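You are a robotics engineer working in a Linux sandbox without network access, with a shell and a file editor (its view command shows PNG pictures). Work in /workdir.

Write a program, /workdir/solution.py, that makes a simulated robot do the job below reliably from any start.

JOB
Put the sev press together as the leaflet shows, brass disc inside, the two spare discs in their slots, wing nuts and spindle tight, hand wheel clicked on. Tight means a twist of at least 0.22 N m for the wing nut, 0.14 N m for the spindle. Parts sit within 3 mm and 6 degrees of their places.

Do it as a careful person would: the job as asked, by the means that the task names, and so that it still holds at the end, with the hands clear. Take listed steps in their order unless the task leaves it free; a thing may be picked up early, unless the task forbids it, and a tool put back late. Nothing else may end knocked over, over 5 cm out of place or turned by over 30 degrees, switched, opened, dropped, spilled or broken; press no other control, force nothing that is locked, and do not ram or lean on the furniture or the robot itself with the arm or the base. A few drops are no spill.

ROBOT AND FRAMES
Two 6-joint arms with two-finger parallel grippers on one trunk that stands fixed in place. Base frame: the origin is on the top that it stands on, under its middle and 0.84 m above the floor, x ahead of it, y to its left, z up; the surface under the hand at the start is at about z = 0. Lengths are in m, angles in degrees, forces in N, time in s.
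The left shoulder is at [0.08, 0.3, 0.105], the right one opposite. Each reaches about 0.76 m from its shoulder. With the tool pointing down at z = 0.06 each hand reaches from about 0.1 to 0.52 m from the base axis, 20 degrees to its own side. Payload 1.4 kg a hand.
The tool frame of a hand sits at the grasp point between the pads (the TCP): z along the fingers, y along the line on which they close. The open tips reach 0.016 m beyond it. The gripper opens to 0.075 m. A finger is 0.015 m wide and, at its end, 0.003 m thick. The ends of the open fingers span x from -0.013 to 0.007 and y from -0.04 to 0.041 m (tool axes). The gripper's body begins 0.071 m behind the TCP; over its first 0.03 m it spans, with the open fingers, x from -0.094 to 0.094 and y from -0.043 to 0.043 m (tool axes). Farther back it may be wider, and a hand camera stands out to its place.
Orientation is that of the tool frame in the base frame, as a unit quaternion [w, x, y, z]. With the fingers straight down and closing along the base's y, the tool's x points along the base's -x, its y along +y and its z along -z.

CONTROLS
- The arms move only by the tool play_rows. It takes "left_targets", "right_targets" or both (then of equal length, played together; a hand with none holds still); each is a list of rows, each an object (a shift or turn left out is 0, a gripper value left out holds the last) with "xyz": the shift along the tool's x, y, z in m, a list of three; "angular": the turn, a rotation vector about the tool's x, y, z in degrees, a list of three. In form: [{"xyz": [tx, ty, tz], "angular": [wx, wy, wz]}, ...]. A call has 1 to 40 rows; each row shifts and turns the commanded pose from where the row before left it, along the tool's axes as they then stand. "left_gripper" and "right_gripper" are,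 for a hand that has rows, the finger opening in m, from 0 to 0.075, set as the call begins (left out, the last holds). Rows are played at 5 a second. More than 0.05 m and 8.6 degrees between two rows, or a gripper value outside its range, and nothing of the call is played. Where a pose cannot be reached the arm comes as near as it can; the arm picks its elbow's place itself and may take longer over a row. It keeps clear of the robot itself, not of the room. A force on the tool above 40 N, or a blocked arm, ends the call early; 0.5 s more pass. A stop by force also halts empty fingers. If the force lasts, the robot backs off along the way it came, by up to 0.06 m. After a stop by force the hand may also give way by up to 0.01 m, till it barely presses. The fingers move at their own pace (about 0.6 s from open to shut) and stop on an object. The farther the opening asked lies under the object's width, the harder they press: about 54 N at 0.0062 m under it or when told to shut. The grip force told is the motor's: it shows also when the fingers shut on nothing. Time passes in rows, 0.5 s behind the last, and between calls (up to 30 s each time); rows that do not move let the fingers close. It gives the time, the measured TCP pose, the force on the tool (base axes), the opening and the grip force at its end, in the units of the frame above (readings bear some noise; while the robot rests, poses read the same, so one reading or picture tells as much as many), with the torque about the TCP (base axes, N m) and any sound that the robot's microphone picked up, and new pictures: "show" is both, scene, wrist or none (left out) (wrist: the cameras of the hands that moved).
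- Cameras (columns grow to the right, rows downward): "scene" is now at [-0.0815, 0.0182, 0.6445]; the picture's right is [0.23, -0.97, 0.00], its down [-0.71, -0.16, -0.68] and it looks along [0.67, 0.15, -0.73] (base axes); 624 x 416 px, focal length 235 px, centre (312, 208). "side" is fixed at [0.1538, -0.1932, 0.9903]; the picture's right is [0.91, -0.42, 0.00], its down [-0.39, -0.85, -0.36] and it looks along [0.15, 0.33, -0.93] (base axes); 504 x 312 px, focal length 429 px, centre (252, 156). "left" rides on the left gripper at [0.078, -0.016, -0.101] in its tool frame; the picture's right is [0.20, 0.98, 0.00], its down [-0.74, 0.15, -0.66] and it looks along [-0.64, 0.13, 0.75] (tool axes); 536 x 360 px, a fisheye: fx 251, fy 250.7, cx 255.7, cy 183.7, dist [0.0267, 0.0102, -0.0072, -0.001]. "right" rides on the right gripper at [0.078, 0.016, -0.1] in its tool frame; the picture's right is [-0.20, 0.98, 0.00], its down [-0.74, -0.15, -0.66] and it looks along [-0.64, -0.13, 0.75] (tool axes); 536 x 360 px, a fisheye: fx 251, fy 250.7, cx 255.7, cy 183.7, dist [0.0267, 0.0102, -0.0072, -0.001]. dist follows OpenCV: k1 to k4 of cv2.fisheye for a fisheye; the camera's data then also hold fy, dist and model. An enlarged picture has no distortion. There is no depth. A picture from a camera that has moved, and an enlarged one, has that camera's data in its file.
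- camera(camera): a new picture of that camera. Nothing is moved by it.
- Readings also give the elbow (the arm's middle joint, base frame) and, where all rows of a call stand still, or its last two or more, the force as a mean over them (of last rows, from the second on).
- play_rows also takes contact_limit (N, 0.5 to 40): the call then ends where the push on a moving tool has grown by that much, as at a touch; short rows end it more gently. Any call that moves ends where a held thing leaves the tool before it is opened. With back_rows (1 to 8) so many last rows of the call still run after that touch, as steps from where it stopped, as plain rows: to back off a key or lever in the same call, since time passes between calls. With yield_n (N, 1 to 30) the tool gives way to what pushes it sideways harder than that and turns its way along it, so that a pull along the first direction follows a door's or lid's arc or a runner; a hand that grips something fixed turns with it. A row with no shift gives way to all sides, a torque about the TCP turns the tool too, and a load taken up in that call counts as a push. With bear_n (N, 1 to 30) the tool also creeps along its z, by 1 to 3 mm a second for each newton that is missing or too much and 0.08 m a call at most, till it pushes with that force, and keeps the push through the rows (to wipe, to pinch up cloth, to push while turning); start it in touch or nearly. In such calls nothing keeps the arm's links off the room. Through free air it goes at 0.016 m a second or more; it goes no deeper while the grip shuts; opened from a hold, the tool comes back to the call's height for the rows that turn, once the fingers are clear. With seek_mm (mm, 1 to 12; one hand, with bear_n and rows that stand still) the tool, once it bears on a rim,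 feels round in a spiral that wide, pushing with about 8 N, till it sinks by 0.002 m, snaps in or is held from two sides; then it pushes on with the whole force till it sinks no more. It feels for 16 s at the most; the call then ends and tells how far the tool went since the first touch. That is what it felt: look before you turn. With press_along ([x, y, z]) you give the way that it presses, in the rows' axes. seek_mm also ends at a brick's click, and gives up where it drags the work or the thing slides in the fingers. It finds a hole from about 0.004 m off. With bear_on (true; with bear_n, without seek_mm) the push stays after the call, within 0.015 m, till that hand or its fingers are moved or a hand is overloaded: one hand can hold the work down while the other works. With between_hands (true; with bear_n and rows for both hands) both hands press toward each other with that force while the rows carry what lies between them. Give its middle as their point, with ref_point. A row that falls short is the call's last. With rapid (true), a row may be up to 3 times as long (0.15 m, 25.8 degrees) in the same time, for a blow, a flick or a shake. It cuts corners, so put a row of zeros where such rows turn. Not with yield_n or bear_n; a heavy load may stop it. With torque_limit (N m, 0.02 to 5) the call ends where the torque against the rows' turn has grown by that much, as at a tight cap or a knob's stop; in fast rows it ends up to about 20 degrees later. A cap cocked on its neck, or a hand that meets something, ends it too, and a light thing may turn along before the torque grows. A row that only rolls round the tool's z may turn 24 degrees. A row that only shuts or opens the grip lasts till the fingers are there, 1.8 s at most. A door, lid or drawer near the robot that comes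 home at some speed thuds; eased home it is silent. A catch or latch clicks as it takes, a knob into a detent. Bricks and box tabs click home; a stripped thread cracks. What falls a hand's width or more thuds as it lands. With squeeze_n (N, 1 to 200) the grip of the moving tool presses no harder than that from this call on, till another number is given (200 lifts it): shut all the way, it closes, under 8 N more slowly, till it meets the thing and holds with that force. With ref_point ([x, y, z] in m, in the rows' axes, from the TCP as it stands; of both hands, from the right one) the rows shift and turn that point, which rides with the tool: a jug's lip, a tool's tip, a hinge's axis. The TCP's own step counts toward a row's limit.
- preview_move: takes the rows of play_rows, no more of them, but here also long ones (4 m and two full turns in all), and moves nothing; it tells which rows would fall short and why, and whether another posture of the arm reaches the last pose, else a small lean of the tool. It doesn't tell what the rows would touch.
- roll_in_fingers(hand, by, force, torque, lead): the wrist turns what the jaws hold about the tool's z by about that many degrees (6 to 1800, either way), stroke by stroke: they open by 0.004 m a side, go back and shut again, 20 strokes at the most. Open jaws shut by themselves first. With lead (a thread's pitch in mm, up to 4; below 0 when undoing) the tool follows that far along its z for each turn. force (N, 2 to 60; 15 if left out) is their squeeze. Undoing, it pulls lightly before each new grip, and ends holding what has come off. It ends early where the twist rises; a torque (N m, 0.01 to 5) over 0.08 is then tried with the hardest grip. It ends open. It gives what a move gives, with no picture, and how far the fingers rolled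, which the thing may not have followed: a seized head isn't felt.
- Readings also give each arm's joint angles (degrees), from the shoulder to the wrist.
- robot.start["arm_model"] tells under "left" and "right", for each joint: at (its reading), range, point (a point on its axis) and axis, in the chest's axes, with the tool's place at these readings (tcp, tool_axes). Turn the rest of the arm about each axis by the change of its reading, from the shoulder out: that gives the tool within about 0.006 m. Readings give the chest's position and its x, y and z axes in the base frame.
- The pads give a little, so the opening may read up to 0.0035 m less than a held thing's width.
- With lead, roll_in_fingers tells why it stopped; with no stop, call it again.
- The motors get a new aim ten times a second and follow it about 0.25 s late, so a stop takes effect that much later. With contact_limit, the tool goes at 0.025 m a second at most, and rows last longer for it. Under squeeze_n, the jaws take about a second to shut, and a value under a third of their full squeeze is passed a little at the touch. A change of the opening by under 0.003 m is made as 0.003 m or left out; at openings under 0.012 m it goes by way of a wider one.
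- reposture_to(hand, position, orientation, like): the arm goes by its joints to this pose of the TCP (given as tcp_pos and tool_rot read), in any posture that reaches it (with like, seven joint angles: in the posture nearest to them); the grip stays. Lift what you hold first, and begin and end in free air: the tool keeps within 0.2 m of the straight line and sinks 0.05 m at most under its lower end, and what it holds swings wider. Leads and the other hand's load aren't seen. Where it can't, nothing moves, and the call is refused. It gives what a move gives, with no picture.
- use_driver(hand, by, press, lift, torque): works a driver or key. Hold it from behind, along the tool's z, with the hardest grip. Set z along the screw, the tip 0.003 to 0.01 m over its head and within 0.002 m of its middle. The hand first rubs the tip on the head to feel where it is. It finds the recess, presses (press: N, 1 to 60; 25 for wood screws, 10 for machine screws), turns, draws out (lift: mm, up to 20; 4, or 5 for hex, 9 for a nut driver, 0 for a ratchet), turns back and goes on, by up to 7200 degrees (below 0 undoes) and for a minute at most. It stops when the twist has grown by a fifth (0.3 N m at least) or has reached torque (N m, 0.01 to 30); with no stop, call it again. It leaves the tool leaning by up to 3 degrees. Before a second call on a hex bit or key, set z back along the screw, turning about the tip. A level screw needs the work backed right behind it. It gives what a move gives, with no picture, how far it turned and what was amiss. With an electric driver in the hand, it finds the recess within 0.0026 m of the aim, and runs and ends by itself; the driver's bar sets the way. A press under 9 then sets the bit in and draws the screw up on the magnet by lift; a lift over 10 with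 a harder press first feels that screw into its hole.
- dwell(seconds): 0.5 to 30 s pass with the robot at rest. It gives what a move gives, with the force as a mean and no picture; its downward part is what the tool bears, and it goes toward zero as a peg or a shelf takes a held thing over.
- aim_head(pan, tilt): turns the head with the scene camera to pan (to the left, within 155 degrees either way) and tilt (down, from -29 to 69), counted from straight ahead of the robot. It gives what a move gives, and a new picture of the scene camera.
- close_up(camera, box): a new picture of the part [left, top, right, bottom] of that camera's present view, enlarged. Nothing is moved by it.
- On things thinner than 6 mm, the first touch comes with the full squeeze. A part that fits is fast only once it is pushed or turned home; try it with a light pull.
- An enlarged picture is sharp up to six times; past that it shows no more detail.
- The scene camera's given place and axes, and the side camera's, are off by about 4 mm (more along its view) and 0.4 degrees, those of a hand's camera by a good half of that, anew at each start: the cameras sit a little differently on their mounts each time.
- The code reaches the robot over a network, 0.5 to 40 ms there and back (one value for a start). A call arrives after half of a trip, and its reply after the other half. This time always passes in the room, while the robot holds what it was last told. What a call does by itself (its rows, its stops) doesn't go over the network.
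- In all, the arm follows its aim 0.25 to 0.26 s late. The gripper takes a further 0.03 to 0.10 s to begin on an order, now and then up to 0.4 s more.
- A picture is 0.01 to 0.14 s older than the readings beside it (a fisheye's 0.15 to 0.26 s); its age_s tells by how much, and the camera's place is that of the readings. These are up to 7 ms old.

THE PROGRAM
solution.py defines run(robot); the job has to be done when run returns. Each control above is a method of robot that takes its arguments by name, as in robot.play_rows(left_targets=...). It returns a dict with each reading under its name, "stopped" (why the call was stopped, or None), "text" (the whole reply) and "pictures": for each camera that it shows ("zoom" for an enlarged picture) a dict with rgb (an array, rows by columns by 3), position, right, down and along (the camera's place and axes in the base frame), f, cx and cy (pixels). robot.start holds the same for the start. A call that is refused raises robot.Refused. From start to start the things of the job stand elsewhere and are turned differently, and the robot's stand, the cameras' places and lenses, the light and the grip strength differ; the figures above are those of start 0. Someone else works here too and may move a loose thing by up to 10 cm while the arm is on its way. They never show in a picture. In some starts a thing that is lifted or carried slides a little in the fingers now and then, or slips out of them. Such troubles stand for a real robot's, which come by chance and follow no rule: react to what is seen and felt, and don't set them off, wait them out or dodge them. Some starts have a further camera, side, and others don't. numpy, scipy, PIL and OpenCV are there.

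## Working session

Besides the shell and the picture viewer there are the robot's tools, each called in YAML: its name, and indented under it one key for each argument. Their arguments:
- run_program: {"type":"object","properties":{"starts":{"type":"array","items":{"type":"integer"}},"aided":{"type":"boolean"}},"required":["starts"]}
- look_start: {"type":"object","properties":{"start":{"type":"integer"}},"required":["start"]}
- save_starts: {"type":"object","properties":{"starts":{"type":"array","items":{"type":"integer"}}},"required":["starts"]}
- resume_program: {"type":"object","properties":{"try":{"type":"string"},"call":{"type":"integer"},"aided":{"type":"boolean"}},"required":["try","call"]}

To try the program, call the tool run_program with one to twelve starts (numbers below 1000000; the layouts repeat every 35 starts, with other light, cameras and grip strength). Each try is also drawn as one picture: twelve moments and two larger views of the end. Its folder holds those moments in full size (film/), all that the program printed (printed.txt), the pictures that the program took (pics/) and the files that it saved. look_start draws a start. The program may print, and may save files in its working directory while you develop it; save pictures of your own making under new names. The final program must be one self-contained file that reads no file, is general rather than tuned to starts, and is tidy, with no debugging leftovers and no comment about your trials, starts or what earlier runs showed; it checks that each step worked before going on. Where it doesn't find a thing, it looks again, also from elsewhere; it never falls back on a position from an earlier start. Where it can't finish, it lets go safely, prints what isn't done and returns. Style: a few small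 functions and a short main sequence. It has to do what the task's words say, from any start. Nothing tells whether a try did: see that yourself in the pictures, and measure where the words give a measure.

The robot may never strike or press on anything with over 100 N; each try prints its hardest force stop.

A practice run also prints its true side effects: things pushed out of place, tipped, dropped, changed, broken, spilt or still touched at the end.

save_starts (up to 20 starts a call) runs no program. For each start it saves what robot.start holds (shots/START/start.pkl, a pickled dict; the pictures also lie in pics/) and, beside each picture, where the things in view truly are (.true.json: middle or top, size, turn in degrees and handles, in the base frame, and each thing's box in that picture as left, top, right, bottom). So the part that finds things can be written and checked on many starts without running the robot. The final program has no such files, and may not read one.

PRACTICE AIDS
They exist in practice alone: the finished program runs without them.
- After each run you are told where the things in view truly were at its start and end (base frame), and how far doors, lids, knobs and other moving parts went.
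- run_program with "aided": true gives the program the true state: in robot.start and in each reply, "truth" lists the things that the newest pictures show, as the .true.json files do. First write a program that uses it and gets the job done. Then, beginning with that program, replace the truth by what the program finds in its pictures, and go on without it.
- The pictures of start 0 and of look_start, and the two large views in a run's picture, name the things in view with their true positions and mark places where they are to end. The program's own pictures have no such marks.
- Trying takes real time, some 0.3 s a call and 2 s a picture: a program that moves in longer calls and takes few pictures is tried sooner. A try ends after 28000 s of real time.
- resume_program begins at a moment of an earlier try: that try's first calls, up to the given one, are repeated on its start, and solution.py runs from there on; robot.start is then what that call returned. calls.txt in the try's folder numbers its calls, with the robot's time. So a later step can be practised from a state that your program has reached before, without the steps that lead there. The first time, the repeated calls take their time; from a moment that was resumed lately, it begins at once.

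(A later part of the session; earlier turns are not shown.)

```bash
cd /workdir && cat skills.py
```

```text
from hand import *

# ----------------------------------------------------------------------- grips

class Grip:
    """How a part is taken: a point of the part goes to a spot of the pads, as seen at the part's seat.

    It fits again after a turn of the part by period. Play tells along and about which axes the part can move in it.
    """

    def __init__(self, point, yaw, lean, width, spot=(0, 8), tilt=0, squeeze=30, period=10, play=(1, 1, 1, 1, 1, 1)):
        self.point, self.width, self.squeeze, self.period = np.array(point, float), width, squeeze, period
        self.spot, self.play = np.array([spot[0], 0, spot[1]], float), np.array(play)
        self.axes, self.opening = frame(point, (0, 0, yaw)), min(width + 16, 75)
        self.tool = tool_pose(point, yaw, lean, tilt) @ frame(-self.spot)


BY_ITS_FACES = (1, 0.3, 1, 0.1, 1, 0.1)
GRIPS = {
    'bowl': Grip((-30, 8, 19), -105, 0, 4, spot=(-3, 8), tilt=15),
    'disc': Grip((0, 0, 40), 0, 0, 3, period=180, play=BY_ITS_FACES),
    'spacer': Grip((0, 0, 43), -30, 38, 19.7, spot=(0, 9)),
    'cradle': Grip((-19.8, -19.8, 12.5), -45, 31, 3.4, spot=(2.3, 11.3), squeeze=45, period=180),
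    'brass disc': Grip((0, 0, 1.5), -90, 37, 51, spot=(2, 11), squeeze=20),
    'ring': Grip((0, 23.5, 2), 0, 17, 4, spot=(1, 11), squeeze=15, period=90),
    'barrel': Grip((0, 0, 58), -40, 18, 51),
    'piston': Grip((0, 0, 47), -40, 26, 14, spot=(0, 10)),
    'bridge': Grip((0, 0, 14), -62, 27, 25.8, spot=(2, 13), period=180),
    'nut': Grip((0, 0, 7), 0, 28, 14.4, spot=(2, 13), period=180),
    'spindle': Grip((0, 0, 39), -10, 30, 26.7, spot=(0, 9), period=30),
    'wheel': Grip((0, 0, 16), -35, 30, 45, spot=(0, 9), period=45),
}
# For parts that have fallen over or lie awkwardly.
LEANS = (20, 35, 50, 60, 70, 80, 90, 105, 5, -15, -30, -45, -60, -75, -90, 120, -110, 135, -130)
SPARE_GRIPS = {
    'bowl': [Grip((-30, 8, 19), -105, lean, 4, spot=(-1, 9), tilt=15) for lean in (0, 15, -15, 30)],
    'disc': [Grip((0, 0, 40), 0, lean, 3, play=BY_ITS_FACES) for lean in (0, 20, -20)],
    'spacer': [Grip((0, 0, z), 0, lean, 19.7, spot=(0, 10)) for z in (40, 28) for lean in LEANS],
    'cradle': [Grip((-19.8, side * 19.8, 12.5), side * 45, lean, 3.4, spot=(2.3, 11.3), squeeze=45, period=180)
               for side in (-1, 1) for lean in (31, 20, 40)],
    'brass disc': [Grip((0, 0, 1.5), -90, lean, 51, spot=(5.3, 13), squeeze=20) for lean in (25, 37, 15, 0)],
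    'ring': [Grip((0, 23.5, 2), 0, lean, 4, spot=(4, 12.5), squeeze=15) for lean in (17, 25, 0)],
    'barrel': [Grip((0, 0, 52), 0, lean, 51) for lean in LEANS],
    'piston': [Grip((0, 0, 47), 0, lean, 14, spot=(0, 10)) for lean in LEANS],
    'bridge': [Grip((0, 0, 14), yaw, lean, 25.8, spot=(2, 13), period=180)
               for yaw in range(-90, 91, 20) for lean in LEANS[:2]],
    'nut': [Grip((0, 0, 7), 0, lean, 14.4, spot=(2, 13), period=180) for lean in LEANS]
    + [Grip((0, 0, 14), 90, lean, 34.4, spot=(0, 11.5), period=180) for lean in LEANS],
    'spindle': [Grip((0, 0, 39), 0, lean, 26.7, spot=(0, 9), period=30) for lean in LEANS],
    'wheel': [Grip((0, 0, 16), 0, lean, 45, spot=(0, 9), period=45) for lean in LEANS],
}
TWO_SIDED, LONG, FLAT = ('disc', 'spacer', 'brass disc', 'ring', 'barrel'), ('cradle', 'bridge'), ('brass disc', 'ring')


def kind_of(name):
    return HOLDERS[name][0]


def grip_of(name):
    return GRIPS[kind_of(name)]


def middle_of(kind):
    """The axes at a part's middle, with z along its own axis."""
    heights = np.concatenate([solid.corners[:, 2] for solid in SHAPES[kind]])
    return raised(UPRIGHT if kind == 'disc' else np.eye(4), (heights.min() + heights.max()) / 2)


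def likenesses(kind, period):
    """The turns that leave a part looking the same."""
    return [middle_of(kind) @ frame(turn=(flip, 0, 0)) @ spin(turn) @ inv(middle_of(kind))
            for flip in ((0, 180) if kind in TWO_SIDED else (0,)) for turn in range(0, 360, period)]


# --------------------------------------------------------------------- finding

def spot_on(scene, name):
    """The middle and the radius of an enlarged picture of a body."""
    corners = np.concatenate([solid.corners for solid in scene.shape[name]])
    centre = (corners.min(0) + corners.max(0)) / 2
    return apply(scene.pose(name), centre), norm(corners - centre, axis=1).max() + 12


def standing_guesses(hand, name, yaws):
    """The likeliest places, round its last one, where a missed thing may stand."""
    scene, was = hand.scene, hand.scene.local[name]
    taken = [scene.local[other][:2, 3] for other in HOLDERS
             if other != name and scene.parent[other] == 'mat' and hand.fits.get(other, 0) > PRESENT]
    floors = {floor_at(name, frame(place)) for place in ((0, 0, 0), (999, 0, 0), HOLDERS.get(name, (0,) * 4)[1:])}
    centres = [frame((*was[:2, 3], floor), (0, 0, yaw_of(was))) for floor in floors]
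    found = [fit for centre in centres for fit in search(*hand.shot, scene.shape[name], centre, 110, yaws)]
    return best_of([(score, pose) for score, pose in found if abs(floor_at(name, pose) - pose[2, 3]) < 1
                    and all(norm(pose[:2, 3] - place) > 15 for place in taken)], 4)


def yaws_of(scene, name):
    period = grip_of(name).period if name in HOLDERS else 60
    return np.arange(-period / 2, period / 2, max(3, 300 / spot_on(scene, name)[1])) if period > 45 else (0,)


def fit_at(hand, name, pose, sigma):
    hand.scene.put(name, 'mat', pose, sigma)
    return hand.look(spot_on(hand.scene, name)).get(name, 0)


def find_standing(hand, name):
    """Looks closely for a missed thing: in its old place, shifted, and also turned. Whether it is found."""
    scene, was = hand.scene, hand.scene.local[name]
    if fit_at(hand, name, was, STANDING) > PRESENT:
        return True
    for yaws in ((0,), yaws_of(scene, name)):
        tried = [(fit_at(hand, name, pose, MOVED), scene.local[name]) for pose in standing_guesses(hand, name, yaws)]
        fit, pose = max(tried, key=lambda item: item[0], default=(0, was))
        scene.put(name, 'mat', pose if fit > SURE else was, STANDING)
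        if fit > SURE:
            return True
    return False


def attitudes(kind):
    """Poses of a part that cover the ways in which it may lie, with its middle over the origin."""
    corners = np.concatenate([solid.corners for solid in SHAPES[kind]])
    step = np.clip(800 / norm(np.ptp(corners, axis=0)), 10, 20)
    rolls = range(-42, 43, 6) if kind in LONG else range(0, 180, 20) if kind == 'nut' else [0]
    for tilt in np.arange(0, 35 if kind in LONG else 95 if kind in TWO_SIDED else 130, step):
        ways = np.linspace(0, 360, 1 + int(360 * np.sin(np.radians(tilt)) / step), endpoint=False)
        for way, roll in product(ways, rolls):
            pose = spin(way) @ frame(turn=(0, tilt, 0)) @ spin(roll - way) @ inv(middle_of(kind))
            yield raised(pose, -apply(pose, corners)[:, 2].min())


def fallen_guesses(hand, name):
    """The likeliest poses of a lost part, on the mat or up on the press, where the view has changed."""
    scene, found = hand.scene, []
    fingers = scene.shape['fingers'], inv(scene.local['camera'])
    vacated = scene.shape[name], inv(hand.shot[1]) @ frame(HOLDERS[name][1:])
    changes = Changes(*hand.shot, *hand.before[name], [fingers, vacated])
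    surface, poses = cloud(scene.shape[name], 3), list(attitudes(kind_of(name)))
    for ray, level in product(changes.spots(scene.local[name][:3, 3], 4), (MAT_TOP, 22, 50, 78, 105, 130, 155)):
        x, y, _ = changes.on_level(ray, level + 12)
        if level == MAT_TOP or abs(x) < 70 and abs(y) < 90:
            found += [changes.match(scene.shape[name], surface, frame((x, y, level)) @ pose) for pose in poses]
    return best_of([fit for fit in found if fit[0] > 15], 16)


def weigh(name, pose, shots):
    """Fits a guess to the pictures from several views. Returns how much edge bears it out, its fit and its pose."""
    for loose in (1, 0.4):
        sigma, middle, cov, counts, fits = loose * LOOSE, middle_of(kind_of(name)), None, [], []
        for scene, pictures in shots:
            scene, slot = deepcopy(scene), scene.slots[name]
            scene.put(name, 'mat', pose, sigma, middle)
            scene.cov[slot, slot] = scene.cov[slot, slot] if cov is None else cov
            fits.append(scene.update(pictures, [name], REACHES).get(name, 0))
            counts.append(len(scene.visible_edges(pictures[0], [name], 2).get(name, [()])[0]))
            pose, cov = scene.local[name], scene.cov[slot, slot] + 0.1 * np.eye(6)
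    return np.dot(counts, np.subtract(fits, 0.35)), np.dot(counts, fits) / (sum(counts) + 10), pose


def sighted(name, pose, shots):
    """Fits a guess to the first view, and moves it along the line of sight to where the others agree best."""
    pose = weigh(name, pose, shots[:1])[2]
    views = [inv(scene.pose('camera')) @ scene.pose('mat') for scene, _ in shots]
    ray = (inv(views[0]) - pose @ middle_of(kind_of(name)))[:3, 3]
    shifts, scores = np.outer(np.arange(-21, 28), ray / norm(ray)), np.zeros(49)
    for view, (scene, (picture, *_)) in zip(views[1:], shots[1:]):
        points, normals = own_edges(picture, scene.shape[name], view @ pose)
        if len(points):
            scores += picture.agreement(points + (shifts @ view[:3, :3].T)[:, None], normals)
    return frame(shifts[scores.argmax()]) @ pose


def settled(name, pose):
    """A measured pose, put right where it is close to resting upright or on the ground."""
    kind = kind_of(name)
    for same in likenesses(kind, 360):
        if (pose @ same)[2, 2] > 0.995 and abs((pose @ same)[2, 3] - floor_at(name, pose)) < 3:
            return frame((*(pose @ same)[:2, 3], floor_at(name, pose)), (0, 0, yaw_of(pose @ same)))
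    gap = apply(pose, cloud(SHAPES[kind]))[:, 2].min() - floor_at(name, pose)
    return raised(pose, -gap) if gap < 2 else pose


def views_of(scene, name):
    """Views that show all places where a part may be. The piston's seat shows only from right above."""
    return VIEWS + [scene.local['base'] @ SEATS[name].at(SEATS[name].clear) @ grip_of(name).tool] * (name == 'piston')


def find_lost(hand, name):
    """Looks for a lost part from all views: in its holder, in its seat, standing elsewhere or fallen over."""
    scene, seat, shots, fallen = hand.scene, SEATS[name], [], []
    poses = [frame(HOLDERS[name][1:]), scene.local['base'] @ seat.at(seat.pose[2, 3] + 4 * (kind_of(name) in THREADS))]
    for view in views_of(scene, name):
        view_from(hand, view, 20)
        poses += standing_guesses(hand, name, yaws_of(scene, name))[:2]
        if view is VIEWS[0] and name in hand.before:
            fallen = fallen_guesses(hand, name)
        places = [scene.pose('mat') @ frame((pose @ middle_of(kind_of(name)))[:3, 3]) for pose in fallen + poses]
        spots = [(place[:3, 3], spot_on(scene, name)[1] + 15) for place in best_of([(0, place) for place in places], 5)]
        shots.append((deepcopy(scene), hand.pictures(*spots)))
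    poses += fallen + [sighted(name, pose, shots) for pose in fallen]
    _, fit, pose = max((weigh(name, pose, shots) for pose in poses), key=lambda result: result[0])
    if fit < SURE:
        raise Trouble(f'the {name} is not in sight')
    scene.put(name, 'mat', settled(name, pose), LOOSE / 4, middle_of(kind_of(name)))
    hand.lost.discard(name)


def locate(hand, name):
    """Makes sure from above where the base and the loose parts stand; for this part, also from other sides."""
    scene = hand.scene
    scene.doubt('mat', (0.2, 0.2, 0, 0, 0, 0.05))
    scene.doubt('base', PUSHED)
    for view in VIEWS:
        fits = view_from(hand, view, 20)
        loose = [thing for thing in HOLDERS if scene.parent[thing] == 'mat' and thing not in hand.lost]
        if view is VIEWS[0]:
            hand.before.update({thing: hand.shot for thing in loose
                                if fits.get(thing, 0) > PRESENT and in_holder(scene, thing)})
        missed = [thing for thing in ('base', *loose)
                  if fits.get(thing, thing != name) < PRESENT and not find_standing(hand, thing)]
        if name not in missed and 'base' not in missed:
            break
    if 'base' in missed:
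        raise Trouble('the base is not in sight')
    if name in missed:
        hand.lose(name)
    if name in hand.lost:
        find_lost(hand, name)


def in_holder(scene, name):
    return bool(norm(scene.local[name][:3, 3] - HOLDERS[name][1:]) < 5)


# ---------------------------------------------------------------------- taking

def seat_for(scene, name, grip):
    """The part's seat, turned and with its release raised so that the hand has room with this grip, or None."""
    seat, kind = copy(SEATS[name]), kind_of(name)
    turns = range(0, 360, 360 if kind in FLAT else 180 if kind in LONG or kind == 'disc' else 15)
    poses = sorted((seat.pose @ spin(turn) for turn in turns), key=lambda pose: abs(yaw_of(pose @ grip.axes) + 35))
    maps = [Obstacles(scene, grip.width + 15, margin, without=[name]) for margin in (4, 0)]
    releases = [seat.release, *np.arange(seat.release + 20, seat.entry - 25, 20)]
    for seat.release, room, seat.pose in product(releases, maps, poses):
        if room.allows([scene.pose('base') @ seat.at(z) @ grip.tool for z in (seat.release, seat.entry, seat.clear)]):
            return seat
    return None


def free_grips(scene, name, grips):
    """The grips that the hand can take, the roomiest first, each with the turn of the part at which it fits.

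    A holder leaves room for the fingers round its part, but the ring has to be taken between its rails.
    """
    part, grips = scene.pose(name), list(grips)
    without = [name] + ['stands'] * (in_holder(scene, name) and name != 'ring')
    for margin in (14, 9, 5, 2, 0):
        maps = {opening: Obstacles(scene, opening, margin, without) for opening in {grip.opening for grip in grips}}
        for grip in grips[:]:
            turns = likenesses(kind_of(name), grip.period)
            for same in sorted(turns, key=lambda same: norm(turn_of(part @ same @ grip.axes))):
                tool = part @ same @ grip.tool
                if abs(tool[2, 1]) < 0.8 and maps[grip.opening].allows([above(tool, height) for height in (0, 20, 45)]):
                    grips.remove(grip)
                    yield grip, same
                    break


def choose_grip(scene, name):
    """A grip that serves both where the part is and at its seat, if possible the usual one: (grip, turn, seat)."""
    for grip, same in free_grips(scene, name, [grip_of(name)]):
        return grip, same, SEATS[name]
    for grip, same in free_grips(scene, name, SPARE_GRIPS[kind_of(name)]):
        if seat := seat_for(scene, name, grip):
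            return grip, same, seat
    return None


def see(hand, name):
    if hand.look(spot_on(hand.scene, name)).get(name, 0) < PRESENT:
        hand.lost.add(name)
        raise Trouble(f'the {name} is not where it was thought to be')


def grasp(hand, name, grip, same, seat=None):
< truncated lines 286-378 >
...=0, tilt=0, keys=((0, 0, 0),), nudge=(0, 0)):
        self.pose, self.clear, self.entry, self.release = frame((x, y, z), (0, 0, yaw)), clear, entry, release
        self.tilt, self.keys, self.nudge = frame(turn=(tilt, 0, 0)), np.array(keys, float), nudge

    def at(self, height):
        return raised(self.pose, height - self.pose[2, 3]) @ self.tilt


HOLES = ((0, POST_Y, 0), (0, -POST_Y, 0))
# In the order of the leaflet.
SEATS = {
    'bowl': Seat(0, 0, 22, 45, 24, 22),
    'star disc': Seat(-49, 32, 22, 48, 35, 22, yaw=-90, tilt=1.5, nudge=(-4, 0)),
    'ribbon disc': Seat(-49, -32, 22, 48, 35, 22, yaw=-90, tilt=1.5, nudge=(-4, 0)),
    'first spacer': Seat(0, -POST_Y, 22, 186, 155, 44),
    'second spacer': Seat(0, POST_Y, 22, 186, 155, 44),
    'cradle': Seat(0, 0, 72, 186, 155, 73, keys=HOLES),
    'brass disc': Seat(0, 0, 77.6, 115, 99, 94.5, tilt=18),
    'ring': Seat(0, 0, 80.6, 111, 99, 92, tilt=15),
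    'barrel': Seat(0, 0, 83.7, 105, 90.5, 83.7),
    'piston': Seat(0, 0, 80.6, 167, 153, 99),
    'bridge': Seat(0, 0, 155, 188, 176.5, 155, keys=HOLES),
    'first nut': Seat(0, POST_Y, 163.3, 190, 176, 169, yaw=10),
    'second nut': Seat(0, -POST_Y, 163.3, 190, 176, 169, yaw=-10),
    'spindle': Seat(0, 0, 143.5, 185, 173, 153.5),
    'wheel': Seat(0, 0, 191.3, 218, 204, 193),
}


def on_base(scene, name):
    return inv(scene.pose('base')) @ scene.pose(name)


def holding_at(hand, height, aside=(0, 0)):
    """The tool's pose that puts the held part in line with its seat, its foot at this height."""
    scene = hand.scene
    return scene.pose('base') @ frame((*aside, 0)) @ hand.seat.at(height) @ inv(scene.local[hand.held])


def line_up(hand, name, height, within=0.5, aside=(0, 0)):
    hand.approach(holding_at(hand, height, aside), apply(hand.scene.local[name], hand.seat.keys), within)


def look_at_seat(hand, name, least_fit=0):
    """Looks at the held part and the rim of its seat. A part that has moved far in the fingers has to be taken anew."""
    scene, seat, spot = hand.scene, hand.seat, frame(hand.grip.spot)
    fits = hand.look(spot_on(scene, name), (apply(scene.pose('base') @ seat.at(seat.entry), seat.keys[0]), 30))
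    moved = inv(scene.local[name] @ hand.grip.tool @ spot) @ spot
    if fits.get('base', 0) < PRESENT:
        raise Trouble('the base is not where it was thought to be')
    if fits.get(name, 0) < least_fit or norm(moved[:3, 3]) > 10 or norm(turn_of(moved)) > 15:
        raise Trouble('it has moved in the fingers')


def bring(hand, name):
    """Lifts the held part and carries it over its seat."""
    scene, seat = hand.scene, hand.seat
    hand.move(raised(hand.pose, 45), step=12)
    hand.travel(holding_at(hand, seat.clear))
    scene.doubt(name, hand.grip.play * (0.5, 0.2, 0.5, 0.3, 1, 0.5), hand.grip.axes)
    look_at_seat(hand, name)
    line_up(hand, name, seat.clear - 4, 1.3)


def press_in(hand, name, direction):
    """Presses the lined-up part down; if it catches on the rim, slides it to and fro there. Whether it went in."""
    scene, seat, start = hand.scene, hand.seat, hand.pose
    side = apply(spin(direction), (5, 0, 0))
    sweep = [frame(k * side) @ raised(start, -6) for k in (0, -1, 1, 0)]
    for stops in ([], sweep):
        hand.move(*stops, raised(start, -12), step=2, touching=True, rest=1)
        if on_base(scene, name)[2, 3] < max(seat.entry - 4, (seat.entry + seat.release) / 2):
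            return True
    return False


def lower(hand, name):
    """Lowers a part that has started in, a second time more firmly. Whether it has gone all the way."""
    seat = hand.seat
    for beyond, short in ((3, 3), (12, 6)):
        hand.move(holding_at(hand, seat.release - beyond, seat.nudge), step=8, touching=True, rest=1)
        if on_base(hand.scene, name)[2, 3] < seat.release + short:
            return True
    return False


def insert(hand, name):
    """Lines the held part up over the rim of its seat and lowers it in; if it catches, lifts it and tries again."""
    scene, seat = hand.scene, hand.seat
    for count in range(10):
        hand.move(holding_at(hand, seat.entry + 8), step=6)
        look_at_seat(hand, name, FAIR)
        line_up(hand, name, seat.entry + 2, aside=apply(spin(137 * count), (0.5 * np.sqrt(count), 0, 0))[:2])
        if press_in(hand, name, yaw_of(scene.pose(name) @ hand.grip.axes) + 60 * count) and lower(hand, name):
            return
        scene.doubt(name, hand.grip.play * (0.2, 0.1, 0.2, 0.3, 0.7, 0.3), hand.grip.axes)
    raise Trouble(f'the {name} does not go in')


def dip(hand, name):
    """A flat part as wide as the cup goes in with its far edge first, up to the cup's wall."""
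    seat = hand.seat
    hand.move(holding_at(hand, seat.entry + 4), step=6)
    look_at_seat(hand, name, FAIR)
    line_up(hand, name, seat.release, aside=(0, 1))
    hand.move(frame((0, -3, 0)) @ hand.pose, touching=True, rest=1)


def click_on(hand, name):
    """Presses the held part straight down, harder and harder, till it clicks."""
    scene, start, hand.heard = hand.scene, hand.pose, ''
    angles, point = scene.angles + scene.offsets, scene.pose(name)[:3, 3]
    hand.play([], width=0, rest=2, squeeze_n=55, touching=True)
    for force in range(8, 41, 4):
        aim = scene.kinematics.pressing(angles, point, force) @ scene.local['tool']
        if hand.move(aim, step=4, rest=1, touching=True) or 'snap' in hand.heard or hand.pose[2, 3] < start[2, 3] - 10:
            break
    hand.move(start, step=8, rest=1, touching=True)
    if 'snap' not in hand.heard:
        raise Trouble(f'the {name} does not click on')


# -------------------------------------------------------------------- checking

def at_seat(scene, name, slack=1):
    """Whether the scene has the part at its seat, within so many times the job's tolerances."""
    middle = middle_of(kind_of(name))
    off = inv(SEATS[name].pose @ middle) @ on_base(scene, name) @ middle
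    return norm(off[:3, 3]) < 2.8 * slack and abs(off[2, 2]) > np.cos(np.radians(5.5 * slack))


def seated(hand, name):
    """Looks whether the part sits in its seat. The edges of the flat parts show only faintly in the cup."""
    scene, pose, sigma = hand.scene, SEATS[name].pose, (1, 1, 0.5, 1.5, 1.5, 2)
    scene.put(name, 'base', pose, sigma)
    if hand.look(spot_on(scene, name)).get(name, 0) < SURE and kind_of(name) == 'disc':
        hand.choose(name, [pose @ frame(turn=(lean, 0, 0)) for lean in range(-12, 13, 4)], sigma)
    return hand.fits.get(name, 0) > (PRESENT if kind_of(name) in FLAT else SURE) and at_seat(scene, name)


def stir(hand):
    """Moves the barrel about in its cup, so that a piston that rests on the ring's lip slips off it."""
    scene, grip = hand.scene, GRIPS['barrel']
    start, goal = hand.pose, scene.pose('base') @ SEATS['barrel'].pose @ grip.tool
    hand.travel(raised(goal, 30), 67)
    hand.look(spot_on(scene, 'barrel'))
    goal = scene.pose('base') @ SEATS['barrel'].pose @ grip.tool
    hand.approach(goal, [grip.spot])
    hand.play([], width=0, rest=4, squeeze_n=grip.squeeze)
    lap = [frame((x, y, 0)) @ goal for x, y in circle(4.5, corners=8)]
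    hand.move(*lap, *lap, goal, step=3, touching=True, rest=1)
    hand.play([], width=67, rest=2)
    hand.move(raised(goal, 30), start, step=10, rest=1)


def check_seat(hand, name):
    """Looks at the part in its seat, in doubt also from other sides."""
    for stirs_left in reversed(range(4 if name == 'piston' else 1)):
        if seated(hand, name):
            return
        if stirs_left:
            stir(hand)
    for view in views_of(hand.scene, name):
        view_from(hand, view)
        if seated(hand, name):
            return
    hand.lose(name)
    raise Trouble(f'the {name} does not sit right')


# -------------------------------------------------------------------- screwing

# Pitch, the turn after which a grip fits again, the opening that clears the part, and the torque to reach.
THREADS = {'nut': (1, 90, 46, 0.4), 'spindle': (1.5, 30, 40, 0.3)}
THREADED = (0.15, 0.15, 0.6, 0.3, 0.3, 5)


def tool_yaw(hand):
    return yaw_of(hand.pose @ spin(90)) - 90


def round_axis(scene, name, yaw, sink=0):
    """The tool's pose, at any yaw in the room, in the grip of a screw that stands in its thread."""
    grip = grip_of(name)
    return frame(scene.pose(name)[:3, 3] - (0, 0, sink), (0, 0, yaw - yaw_of(grip.axes))) @ grip.tool


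def swing(hand, name, start, end, sink=0, **options):
    yaws = np.linspace(start, end, 1 + int(np.ceil(abs(end - start) / 8)))[1:]
    return hand.play([round_axis(hand.scene, name, yaw, sink) for yaw in yaws], **options)


def twist(hand, name, end, sink):
    """Grips the screw and turns it to the end of the stroke, in small steps where it resists. Whether it is tight."""
    torque = THREADS[kind_of(name)][3]
    stopped = swing(hand, name, tool_yaw(hand), end, sink, width=0, squeeze_n=45, wait=1, rest=1, touching=True,
                    torque_limit=0.6 * torque)
    felt = [hand.reply['left_wrist_torque'][2]]
    if stopped or felt[0] > 0.5 * torque:
        for yaw in np.arange(tool_yaw(hand), end - 8, -4):
            if hand.width < 0.75 * grip_of(name).width:
                break
            swing(hand, name, yaw, yaw - 4, sink, rest=2, touching=True)
            felt.append(hand.reply['left_wrist_torque'][2])
            if min(felt[-2:]) > torque:
                return True
    return False


def in_thread(scene, name, height, yaw):
    pose = frame((*SEATS[name].pose[:2, 3], height), (0, 0, yaw - yaw_of(scene.pose('base'))))
    scene.put(name, 'base', pose, THREADED)


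def follow_screw(hand, name):
    """Looks how far the screw has got; it may have lagged behind the fingers, or stand at another height."""
    expected, lags = hand.scene.local[name], range(0, grip_of(name).period, 10)
    hand.look(spot_on(hand.scene, name))
    for enough, rises in ((CLEAR, [0]), (SURE, range(-8, 9, 2))):
        if hand.fits.get(name, 0) < enough:
            hand.choose(name, [raised(expected, rise) @ spin(lag) for rise in rises for lag in lags], THREADED)
    if hand.fits.get(name, 0) < FAIR:
        hand.lose(name)
        raise Trouble(f'the {name} is not in its thread')


def set_on(hand, name, latest):
    """Sets the open fingers round the screw, as far back in the stroke as its shape allows."""
    scene, grip = hand.scene, grip_of(name)
    follow_screw(hand, name)
    yaw = latest - (latest - yaw_of(scene.pose(name) @ grip.axes)) % THREADS[kind_of(name)][1]
    if abs(yaw - tool_yaw(hand)) > 5:
        swing(hand, name, tool_yaw(hand), yaw)
    hand.approach(round_axis(scene, name, tool_yaw(hand)), [grip.spot], 1.5, 1.5, 3)


def screw_down(hand, name):
    """Turns the screw down in strokes about the direction from the shoulder, where the wrist has most room."""
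    scene, seat = hand.scene, SEATS[name]
    pitch, _, opening, _ = THREADS[kind_of(name)]
    x, y, _ = scene.pose(name)[:3, 3] - scene.kinematics.points[0]
    middle, gripped, hand.held = np.degrees(np.arctan2(y, x)), hand.held, None
    in_thread(scene, name, on_base(scene, name)[2, 3], yaw_of(scene.pose(name)))
    if not gripped:
        hand.travel(raised(round_axis(scene, name, middle + 44), 30), opening)
        follow_screw(hand, name)
        hand.move(round_axis(scene, name, middle + 44), step=10, rest=1)
        set_on(hand, name, middle + 57)
    for _ in range(60):
        start, height = tool_yaw(hand), on_base(scene, name)[2, 3]
        tight = twist(hand, name, middle - 47, 2.5 if height > seat.release - 1 else 0.5)
        turn = tool_yaw(hand) - start
        in_thread(scene, name, height + pitch * turn / 360, yaw_of(scene.pose(name)) + turn)
        swing(hand, name, tool_yaw(hand), middle + 44, width=opening, wait=1, rest=1)
        set_on(hand, name, middle + 57)
        if tight and on_base(scene, name)[2, 3] < seat.pose[2, 3] + 2:
            hand.move(raised(hand.pose, 25), step=8)
            return
    raise Trouble(f'the {name} does not get tight')


# --------------------------------------------------------------------- the job

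# These parts stay where they are once they are roughly in: screws start too high, the others can't be taken out again.
SLACK = {'nut': 4, 'spindle': 4, 'piston': 2, 'brass disc': 2, 'ring': 2, 'wheel': 2}


def deliver(hand, name):
    """Takes a part to its seat. Only a screw in its usual grip stays in the fingers."""
    take(hand, name)
    bring(hand, name)
    (dip if kind_of(name) in FLAT else insert)(hand, name)
    if name == 'wheel':
        click_on(hand, name)
    if kind_of(name) not in THREADS or hand.grip is not grip_of(name):
        release(hand, 'base')


def mount(hand, name):
    """One step of the leaflet: finds the part, puts it in its place and checks it there."""
    locate(hand, name)
    if not at_seat(hand.scene, name, SLACK.get(kind_of(name), 1)) or name == 'wheel' and 'snap' not in hand.heard:
        deliver(hand, name)
    if kind_of(name) in THREADS:
        screw_down(hand, name)
    else:
        check_seat(hand, name)


def put_back(hand):
    """Draws the held part up out of its seat, if it is in there, and sets it down where it was taken."""
    seat, pose = hand.seat, on_base(hand.scene, hand.held)
    if seat and norm((pose - seat.pose)[:2, 3]) < 15 and pose[2, 3] < seat.clear:
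        hand.move(raised(hand.pose, seat.clear - pose[2, 3]), step=8)
    set_down(hand, hand.taken_at)


def put_below(hand):
    """The last resort: lowers the held part onto whatever is under it."""
    lowest = apply(hand.scene.pose(hand.held), cloud(hand.scene.shape[hand.held]))[:, 2].min()
    hand.move(raised(hand.pose, -lowest), step=5, contact_limit=8)
    hand.lost.add(hand.held)
    release(hand, 'mat')


def back_off(hand):
    """Sets down what the hand holds, and lifts the hand."""
    for put in (put_back, put_below):
        with suppress(Trouble, hand.robot.Refused):
            if hand.held:
                put(hand)
    with suppress(Trouble, hand.robot.Refused):
        if not Obstacles(hand.scene, hand.width, 14).clear_for(hand.pose):
            hand.move(raised(hand.pose, 40), step=10)


def persist(hand, name, tries=5):
    """Mounts a part; after any trouble it lets go, looks anew and starts the step again."""
    for left in reversed(range(tries)):
        try:
            return mount(hand, name)
        except (Trouble, hand.robot.Refused) as trouble:
            print(f'{name}: {trouble}')
            back_off(hand)
            if not left or hand.held:
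                raise


def run(robot):
    hand, left = Hand(robot), list(SEATS)
    try:
        find_kit(hand)
        gauge_camera(hand)
        survey(hand)
        while left:
            persist(hand, left[0])
            left.pop(0)
        view_from(hand, VIEWS[0])
    except (Trouble, robot.Refused) as trouble:
        print(f'Stopped: {trouble}.')
    print('Not done: ' + ', '.join(left) if left else 'The press is put together.')
```

```bash
cd /workdir && sed -n 284,380p skills.py
```

```text
def grasp(hand, name, grip, same, seat=None):
    """Comes down on the part by sight, shuts the fingers and learns how it sits between them."""
    scene, hand.seat = hand.scene, seat
    scene.doubt(name, STANDING)
    hand.travel(above(scene.pose(name) @ same @ grip.tool, 45), grip.opening)
    see(hand, name)
    hand.move(above(scene.pose(name) @ same @ grip.tool, 12), step=12, rest=1)
    see(hand, name)
    hand.approach(scene.pose(name) @ same @ grip.tool, [grip.spot], 0.7, 0.7)
    hand.play([], width=0, rest=4, squeeze_n=grip.squeeze)
    if not 0.5 * grip.width < hand.width < grip.width + 2.5:
        hand.play([], width=grip.opening, rest=2)
        if not in_holder(scene, name):
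            hand.lost.add(name)
        raise Trouble(f'the fingers have missed the {name}')
    hand.held, hand.grip, hand.taken_at = name, grip, scene.pose(name) @ same
    meant = inv(grip.tool) @ grip.axes
    off = inv(hand.pose @ meant) @ hand.taken_at @ grip.axes
    held = meant @ frame(off[:3, 3] * (1, 0, 1), turn_of(off) * grip.play[3:]) @ inv(grip.axes)
    sigma = grip.play * (0.4, 0.3, 0.4, 0.7, 1.5, 1) * (1 if grip is grip_of(name) else 3)
    scene.put(name, 'tool', held, sigma, grip.axes)
    hand.look(spot_on(scene, name))


def release(hand, parent):
    """Stops pressing, opens the fingers a little and draws them up."""
    scene, name = hand.scene, hand.held
    hand.move(hand.pose, touching=True)
    scene.put(name, parent, inv(scene.pose(parent)) @ scene.pose(name), MOVED)
    hand.held = None
    hand.play([], width=hand.grip.width + 8, rest=2, touching=True)
    hand.move(above(hand.pose, 25), step=8, rest=1)


def set_down(hand, place):
    scene, name = hand.scene, hand.held
    hand.travel(raised(place @ inv(scene.local[name]), 45))
    hand.look(spot_on(scene, name))
    for height in (28, 14, 1):
        hand.approach(raised(place @ inv(scene.local[name]), height), [scene.local[name][:3, 3]])
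    hand.move(raised(hand.pose, -3), touching=True)
    release(hand, 'mat')
    scene.put(name, 'mat', inv(scene.pose('mat')) @ place, MOVED)


def free_places(scene, name):
    """Poses of a part, lying as it does but turned about the upright, on free ground of the mat."""
    ground, chance = Obstacles(scene, 0, 20, without=[name]), np.random.default_rng(0)
    surface, middle = cloud(scene.shape[name]), (scene.pose(name) @ middle_of(kind_of(name)))[:3, 3]
    for _ in range(600):
        spot = apply(scene.pose('mat'), (chance.uniform(-140, 0), chance.uniform(-80, 280), 0))
        pose = frame(spot, (0, 0, chance.uniform(0, 360))) @ frame(-middle) @ scene.pose(name)
        pose = raised(pose, MAT_TOP - apply(pose, surface)[:, 2].min())
        if ground.clear(apply(pose, surface)):
            yield pose


def lay_aside(hand, name):
    """Moves a part that lies awkwardly to a place from which it can be taken to its seat."""
    trial = deepcopy(hand.scene)
    grips = list(free_grips(trial, name, SPARE_GRIPS[kind_of(name)]))[:4]
    for place in islice(free_places(hand.scene, name), 60 * bool(grips)):
        trial.put(name, 'mat', inv(trial.pose('mat')) @ place, STANDING)
        for grip, same in grips:
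            room = Obstacles(trial, grip.opening, 5, without=[name])
            if room.allows([above(place @ same @ grip.tool, height) for height in (0, 45)]):
                if not choose_grip(trial, name):
                    break
                grasp(hand, name, grip, same)
                hand.move(raised(hand.pose, 45), step=12)
                return set_down(hand, place @ same)
    raise Trouble(f'no room to take the {name}')


def take(hand, name):
    """Picks the part up in a grip that will do at its seat."""
    if not choose_grip(hand.scene, name):
        lay_aside(hand, name)
        locate(hand, name)
    choice = choose_grip(hand.scene, name)
    if not choice:
        raise Trouble(f'no room to take the {name}')
    grasp(hand, name, *choice)


# --------------------------------------------------------------------- placing

class Seat:
    """Where a part ends on the base. Heights of its foot: clear of all, where it starts in, where it is let go.

    A part that would tip in its seat is nudged against the wall toward which it leans.
    """

    def __init__(self, x, y, z, clear, entry, release, yaw=0, tilt=0, keys=((0, 0, 0),), nudge=(0, 0)):
        self.pose, self.clear, self.entry, self.release = frame((x, y, z), (0, 0, yaw)), clear, entry, release
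        self.tilt, self.keys, self.nudge = frame(turn=(tilt, 0, 0)), np.array(keys, float), nudge
```

```bash
cd /workdir && cat hand.py
```

```text
from core import *

# --------------------------------------------------------------------- the kit

DOWN = np.diag([-1.0, 1, -1, 1])
CAMERA_BODY = [Solid(circle(19, 88, -18, 8), -131, -93), Solid(rect(-15, 88, -20, 6), -142, -112)]
MOTOR_ROOM = np.array([(0, 84, -45), (0, 50, -45), (0, 50, -45)])

# What the hand keeps out of, in the mat's axes. The finger tips may graze the ground by GIVE.
MAT_TOP, GIVE = 8, 2.5
MAT = [Solid(rect(-166, 155, -111, 338), 0, MAT_TOP - GIVE)]
FLOUR_BOWL = [Solid(rect(-200, 400, -500, -150), 0, 90)]
STANDS = ([Solid(rect(x - half, x + half, y + side - 4, y + side + 4), 0, 17)
           for x, y, half, gap in ((37, 235, 29, 14), (37, 305, 23, 14), (115, 235, 25, 40), (115, 5, 25, 40))
           for side in (-gap, gap)]
          + [Solid(rect(14, 70, y - 7, y + 7), 0, 23) for y in (135, 175)]
          + [Solid(circle(radius, -35, y), 0, top) for y, radius, top in ((185, 12, 37), (245, 7, 22), (300, 7, 22))])
LEAFLET = [Solid(rect(185 + height / 4, 600, -60, 400), 0, height + 40) for height in range(0, 200, 40)]

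# Each part's shape and its holder on the mat, where it is looked for first.
HOLDERS = {
    'bowl': ('bowl', -120, 295, 8), 'star disc': ('disc', 42, 135, 8), 'ribbon disc': ('disc', 42, 175, 8),
    'first spacer': ('spacer', -35, 245, 8), 'second spacer': ('spacer', -35, 300, 8),
    'cradle': ('cradle', 115, 235, 16), 'brass disc': ('brass disc', 37, 305, 16), 'ring': ('ring', 37, 235, 16),
    'barrel': ('barrel', -120, 195, 8), 'piston': ('piston', -127, 118, 8), 'bridge': ('bridge', 115, 5, 16),
    'first nut': ('nut', -127, -25, 8), 'second nut': ('nut', -127, -75, 8),
    'spindle': ('spindle', -35, 185, 9), 'wheel': ('wheel', -127, 42, 8)}

# Uncertainties of a pose: along and about x, y and z.
STANDING, PUSHED, MOVED = (0.5, 0.5, 0.1, 0.1, 0.1, 0.3), (0.25, 0.25, 0, 0, 0, 0.2), (2, 2, 0.1, 0.1, 0.1, 3)
SLID, LOOSE = np.array([1.5, 0.4, 1.5, 1.5, 3, 3]), np.array([3, 3, 3, 8, 8, 8])
# Grades of a model's fit to a picture, and how many pixels away an edge is sought in each round of fitting.
PRESENT, FAIR, SURE, CLEAR = 0.33, 0.42, 0.5, 0.7
REACHES = (5, 4, 3, 2.5, 2, 1.5, 1.5)


def floor_at(name, pose):
    """The height at which a thing stands at this place: in its holder, on the mat or beside it."""
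    floor = MAT_TOP if (MAT[0].planes @ (*pose[:2, 3], 1, 1) < 0).all() else 0
    if name == 'base':
        return floor - MAT_TOP
    return HOLDERS[name][3] if norm(pose[:2, 3] - HOLDERS[name][1:3]) < 12 else floor


# ------------------------------------------------------------- moving the hand

def tool_pose(point, yaw, lean, tilt=0):
    """The tool at a point, turned by yaw, with its fingers swung forward by lean and to the left by tilt."""
    return frame(point, (0, 0, yaw)) @ frame(turn=(tilt, 0, 0)) @ frame(turn=(0, -lean, 0)) @ DOWN


def above(pose, height):
    """The tool drawn up from a grip, in the plane of its pads."""
    up = np.array([0, 0, 1]) - pose[2, 1] * pose[:3, 1]
    return frame(height * up / norm(up)) @ pose


def cloud(shape, gap=5):
    """Points all over the surface of a shape."""
    points = []
    for solid in shape:
        ticks = [np.linspace(a, b, 2 + int((b - a) / gap)) for a, b in zip(solid.corners.min(0), solid.corners.max(0))]
        grid = np.stack(np.meshgrid(*ticks), -1).reshape(-1, 3)
        depth, *holes = ((grid @ planes[:, :3].T + planes[:, 3]).max(1) for planes in (solid.planes, *solid.holes))
        points += [grid[(depth < 0.5) & (depth > -gap) & (np.min([-depth, *holes], 0) > -0.5)], solid.corners]
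    return np.concatenate(points)


class Obstacles:
    """A map of heights over the mat, with a margin round everything, against which poses of the hand are checked."""

    def __init__(self, scene, width, margin, without=()):
        self.kinematics, self.offsets, self.to_mat = scene.kinematics, scene.offsets, inv(scene.pose('mat'))
        carried = [name for name in scene.shape if scene.parent[name] == 'tool' and name != 'fingers']
        self.points = np.concatenate([cloud(gripper_shape(width) + gripper_shape(max(width - 15, 0)) + CAMERA_BODY)]
                                     + [apply(scene.local[name], cloud(scene.shape[name])) for name in carried])
        self.heights = np.full((700, 700), -GIVE, np.float32)
        self.draw(apply(self.to_mat @ scene.pose(name), solid.corners) for name in scene.shape
                  if name not in ('fingers', 'mat', *carried, *without) for solid in scene.shape[name])
        disc = cv2.getStructuringElement(cv2.MORPH_ELLIPSE, (margin // 2 * 2 + 1,) * 2)
        self.heights = cv2.dilate(self.heights, disc) + margin * (self.heights > 0).astype(np.float32)
        self.draw(solid.corners for solid in MAT + FLOUR_BOWL + LEAFLET + STANDS * ('stands' not in without))
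        self.draw([apply(self.to_mat, at_height(rect(-500, 1500, scene.wall - margin / 2, 1500), 900))])

    def draw(self, things):
        for corners in things:
            layer = np.full_like(self.heights, -GIVE)
            outline = cv2.convexHull(np.rint(corners[:, 1::-1] / 2 + 300).astype(np.int32))
            cv2.fillConvexPoly(layer, outline, float(corners[:, 2].max()))
            self.heights = np.maximum(self.heights, layer)

    def clear(self, points):
        points = apply(self.to_mat, points)
        cells = np.rint(points[:, :2] / 2 + 300).astype(int).clip(0, 699)
        return (points[:, 2] > self.heights[cells[:, 0], cells[:, 1]]).all()

    def clear_for(self, pose):
        return self.clear(apply(pose, self.points))

    def reached(self, poses):
        """Whether the arm reaches all the poses, with its joints clear."""
        angles = None
        for pose in poses:
            angles = self.kinematics.inverse(pose, angles)
            if angles is None:
                return False
            low, high = self.kinematics.range.T + self.offsets
            motors = self.kinematics.motors(angles)
            if ((angles < low + 1.5).any() or (angles > high - 1.5).any() or not self.clear(motors + MOTOR_ROOM)
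                    or norm(apply(pose, CAMERA_BODY[0].centre) - self.kinematics.points[1]) < 80):
                return False
        return True

    def allows(self, poses):
        return all(map(self.clear_for, poses)) and self.reached(poses)


def detour(pose, chance):
    """A random pose above and behind a pose, partly turned toward an easy posture of the arm."""
    point = pose[:3, 3] + (chance.uniform(-80, 10), chance.uniform(-40, 20), 0)
    point[2] = chance.uniform(point[2], max(point[2], 270))
    easy = tool_pose(point, np.degrees(np.arctan2(point[1] - 300, point[0] - 60)), 35)
    return frame(point - pose[:3, 3]) @ pose @ frame(turn=turn_of(inv(pose) @ easy) * min(1, chance.uniform(0, 1.3)))


def chained(stops, step):
    return [pose for a, b in zip(stops, stops[1:]) if apart(a, b) > 0.01 for pose in between(a, b, step)]


def route(scene, width, goal):
    """A short, free way from the tool's pose to the goal, as a list of stops. Only its ends may be tight."""
    start, chance = scene.pose('tool'), np.random.default_rng(0)
    ways = [[start, raised(start, a), raised(goal, b), goal] for a in (0, 40, 80, 120) for b in (0, 40, 80, 120)]
    ways += [[start, detour(start, chance), detour(goal, chance), goal] for _ in range(300)]
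    ways.sort(key=lambda stops: sum(map(apart, stops, stops[1:])))
    for margin, end_margin in ((20, 5), (12, 3), (6, 0)):
        wide, tight = Obstacles(scene, width, margin), Obstacles(scene, width, end_margin)
        for stops in ways:
            poses = chained(stops, 12)
            ends = [min(apart(pose, start), apart(pose, goal)) for pose in poses]
            if (all((wide if end > 70 else tight).clear_for(pose) for pose, end in zip(poses, ends) if end > 15)
                    and wide.reached([pose for pose, end in zip(poses, ends) if end > 15])):
                return stops[1:]
    raise Trouble('no free way')


class Hand:
    """The left arm with its camera. Poses are true poses in the room, as the scene knows them."""

    def __init__(self, robot):
        self.robot, self.held, self.grip, self.seat, self.heard = robot, None, None, None, ''
        self.lost, self.before = set(), {}
        self.scene = Scene(Kinematics(robot.start), ['mat', 'base', *HOLDERS])
        self.note(robot.start)
        mount = inv(self.reading) @ Picture(robot.start['pictures']['left']).pose
        self.scene.put('camera', 'tool', mount, (1.3, 1.3, 2.5, 0.25, 0.25, 0.25))

    def note(self, reply):
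        """Takes in new readings; what was learnt about the old posture fades with the way moved."""
        scene = self.scene
        self.reply, self.reading, self.width = reply, read_pose(reply), reply['left_grip_width'] * 1000
        self.aim, self.heard = self.reading, self.heard + str(reply.get('heard', ''))
        angles = scene.kinematics.inverse(self.reading, scene.angles)
        kept, slot = np.exp(-np.abs(angles - scene.angles).max() / 20), scene.slots['tool']
        scene.angles, scene.shape['fingers'] = angles, gripper_shape(self.width)
        scene.local['tool'] = frame(scene.local['tool'][:3, 3] * kept, turn_of(scene.local['tool']) * kept)
        scene.cov[slot] *= kept
        scene.cov[:, slot] *= kept
        scene.doubt('tool', np.array([0.5, 0.5, 0.5, 0.3, 0.3, 0.3]) * np.sqrt(1 - kept ** 2))

    @property
    def pose(self):
        return self.scene.pose('tool')

    @property
    def shot(self):
        """The last picture, and the camera's pose over the mat."""
        return self.seen[0], inv(self.scene.pose('mat')) @ self.scene.pose('camera')

    def as_read(self, pose):
        """What the readings will tell when the tool truly is at this pose."""
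        scene = self.scene
        angles = scene.kinematics.inverse(pose @ inv(scene.local['tool']), scene.angles)
        if angles is None:
            raise Trouble('out of reach')
        return scene.kinematics.forward(angles - scene.offsets)[0]

    def play(self, poses, width=None, rest=0, touching=False, wait=0, **options):
        """One row to each pose, between rows of waiting and of rest. Returns why it stopped early, or None.

        The arm is soft: in touch, its aim stays beyond where it has got to. A touch may shift the base.
        """
        read = [self.aim] + [self.as_read(pose) for pose in poses]
        read[1:] = [pose for a, b in zip(read, read[1:]) for pose in between(a, b, 48, 8.5)]
        steps = [inv(a) @ b for a, b in zip(read, read[1:])]
        rows = [{'xyz': list(step[:3, 3] / 1000), 'angular': list(turn_of(step))} for step in steps]
        rows = [{}] * wait + rows + [{}] * rest
        if touching:
            self.scene.doubt('base', PUSHED)
        if width is not None:
            options['left_gripper'] = float(np.clip(width, 0, 75)) / 1000
        for first in range(0, len(rows), 40):
            self.note(self.robot.play_rows(left_targets=rows[first:first + 40], **options))
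            self.check_hold()
            if self.reply['stopped'] or 'out of reach' in self.reply['text']:
                return self.reply['stopped'] or 'out of reach'
        if touching:
            self.aim = read[-1]

    def check_hold(self):
        if self.held and (self.width < 0.5 * self.grip.width or 'left the tool' in str(self.reply['stopped'])):
            self.lose(self.held)
            raise Slip('it has slipped from the fingers')

    def lose(self, name):
        """A lost part counts as standing below where it was last, till it is found."""
        last = inv(self.scene.pose('mat')) @ self.scene.pose(name)
        self.scene.put(name, 'mat', frame((*last[:2, 3], floor_at(name, last)), (0, 0, yaw_of(last))), MOVED)
        self.held = None
        self.lost.add(name)

    def move(self, *stops, step=30, **options):
        return self.play(chained([self.pose @ inv(self.reading) @ self.aim, *stops], step), **options)

    def approach(self, goal, points, within=0.6, slack=1.0, tries=7):
        """Comes down on the goal in shrinking steps, steering the points (tool axes) to their places there."""
        middle = np.mean(points, 0)
        for _ in range(tries):
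            miss = apply(goal, points) - apply(self.pose, points)
            step, turn = miss.mean(0), turn_of(inv(self.pose) @ goal)
            if norm(miss[:, :2], axis=1).max() < within and -slack < step[2] < 1 and norm(turn) < 1.2:
                return True
            step *= (0.9, 0.9, 0.6 * (step[2] < 0 or step[2] > 1))
            steer = 0.9 if norm(turn) > 0.6 or len(points) > 1 else 0
            self.move(frame(step) @ self.pose @ frame(middle, steer * turn) @ frame(-middle))
        return False

    def travel(self, goal, width=None):
        """Goes to a pose through free air."""
        stopped = self.move(*route(self.scene, max(self.width, width or 0), goal), width=width, rest=1)
        if stopped and (stopped != 'out of reach' or apart(self.pose, goal) > 20):
            raise Trouble(stopped)

    def pictures(self, *spots):
        """The hand camera's picture, and an enlarged one round each (point, radius)."""
        taken = [Picture(self.robot.camera(camera='left')['pictures']['left'])]
        for point, radius in spots:
            seen = apply(inv(self.scene.pose('camera')), point)
            half = np.clip(radius * taken[0].focal / norm(seen), 40, 150)
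            centre = taken[0].project(seen).clip(half, taken[0].size - half)
            box = np.r_[centre - half, centre + half].astype(int).tolist()
            taken.append(Picture(self.robot.close_up(camera='left', box=box)['pictures']['zoom']))
        return taken

    def look(self, *spots, reaches=REACHES):
        """Takes pictures and brings the scene up to date. Returns how well each body fits."""
        scene, self.seen = self.scene, self.pictures(*spots)
        names = [name for name in scene.shape if name != 'fingers']
        if self.held:
            self.follow_held()
        moves = scene.chain('camera')[1][3:]
        unsure = np.sqrt(np.linalg.eigvalsh(moves @ scene.cov @ moves.T).max())
        if unsure > 0.8:
            scene.aim_camera(self.seen[0], names, min(3 * unsure, 8))
            reaches = (8, 6, *reaches)
        self.fits = scene.update(self.seen, names, reaches)
        return self.fits

    def trial(self, name, pose, sigma, axes=np.eye(4)):
        """How well a guess at a body's pose on its parent can be fitted to the last pictures, and the fitted pose."""
        scene = deepcopy(self.scene)
        scene.put(name, scene.parent[name], pose, sigma, axes)
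        return scene.update(self.seen, [name], REACHES).get(name, 0), scene.local[name]

    def choose(self, name, poses, sigma):
        """Of several guesses at a body's pose on its parent, keeps the one that fits best."""
        self.fits[name], pose = max((self.trial(name, pose, sigma) for pose in poses), key=lambda tried: tried[0])
        self.scene.put(name, self.scene.parent[name], pose, sigma)

    def follow_held(self):
        """Where the held part fits poorly, tries whether it has moved in the fingers."""
        scene, name, axes, play = self.scene, self.held, self.grip.axes, self.grip.play
        usual = deepcopy(scene).update(self.seen, [name], REACHES).get(name, 0)
        if usual < CLEAR:
            guesses = [scene.local[name], *best_of(scene.slides(self.seen[0], name, axes, play[5] == 1), 8, 9)]
            tried = [self.trial(name, pose, SLID * play, axes) for pose in guesses]
            fit, pose = max(tried, key=lambda item: item[0] - 0.003 * apart(item[1], guesses[0]))
            if fit > max(usual + 0.1, SURE):
                scene.put(name, 'tool', pose, SLID * play / 2, axes)


# --------------------------------------------------------- surveying the table

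def find_kit(hand):
    """Finds the mat and the base with the head camera, turning the head if they don't show."""
    scene, data = hand.scene, hand.robot.start['pictures']['scene']
    for pan in (15, 35, -5, None):
        picture = Picture(data)
        score, pose = max(search(picture, picture.pose, SHAPES['base'][:1] + SHAPES['mat'], frame((360, 120, 0)), 200,
                                 range(-21, 22, 3), 4), key=lambda fit: fit[0])
        if score > 0.45:
            break
        if pan is None:
            raise Trouble('the press base is not in sight')
        data = hand.robot.aim_head(pan=pan, tilt=50)['pictures']['scene']
    scene.put('mat', None, pose, (10, 10, 0.5, 0.1, 0.1, 1.5))
    scene.put('base', 'mat', np.eye(4), STANDING)
    scene.shape.update(mat=SHAPES['mat'], base=SHAPES['base'])
    scene.wall = apply(pose, SHAPES['mat'][0].corners)[:, 1].max()
    for name, (kind, *place) in HOLDERS.items():
        scene.put(name, 'mat', frame(place), STANDING)
        scene.shape[name] = SHAPES[kind]


def gauge_camera(hand):
    """Learns how the camera sits on the hand from the outline of the open fingers."""
    scene = hand.scene
    shapes, scene.shape = scene.shape, {'fingers': finger_outline(hand.width)}
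    scene.update(hand.pictures((apply(hand.pose, (0, 0, 5)), 60)), ['fingers'], (10, 8, 6, 4, 3, 2, 1.5, 1.5))
    scene.shape = shapes


def find_wall(hand):
    """The side wall runs along x beyond the mat. Where its foot doesn't show, it counts as touching the mat."""
    scene, picture = hand.scene, hand.seen[0]
    view, corners = inv(scene.pose('camera')), apply(scene.pose('mat'), SHAPES['mat'][0].corners)
    along, across = np.arange(-60, 200, 2) + corners[:, 0].min(), np.arange(6, 90) + corners[:, 1].max()
    lines = apply(view, np.stack([*np.meshgrid(along, across), np.zeros((len(across), len(along)))], -1))
    scores = picture.agreement(lines, picture.normals(lines[30], np.tile(view[:3, 0], (len(along), 1))))
    scene.wall = across[scores.argmax()] - 2 if scores.max() > 0.4 else across[0]


VIEWS = [tool_pose((-100, 140, 180), -20, 10), tool_pose((-70, 240, 165), 0, 3), tool_pose((-90, 10, 150), -65, 8)]


def view_from(hand, view, width=None):
    hand.travel(hand.scene.pose('mat') @ view, width)
    return hand.look()


def survey(hand):
    """Looks over the kit from several sides, which also gauges the arm."""
    hand.look()
    view_from(hand, VIEWS[1])
    find_wall(hand)
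    view_from(hand, VIEWS[0])
    view_from(hand, VIEWS[2])
```

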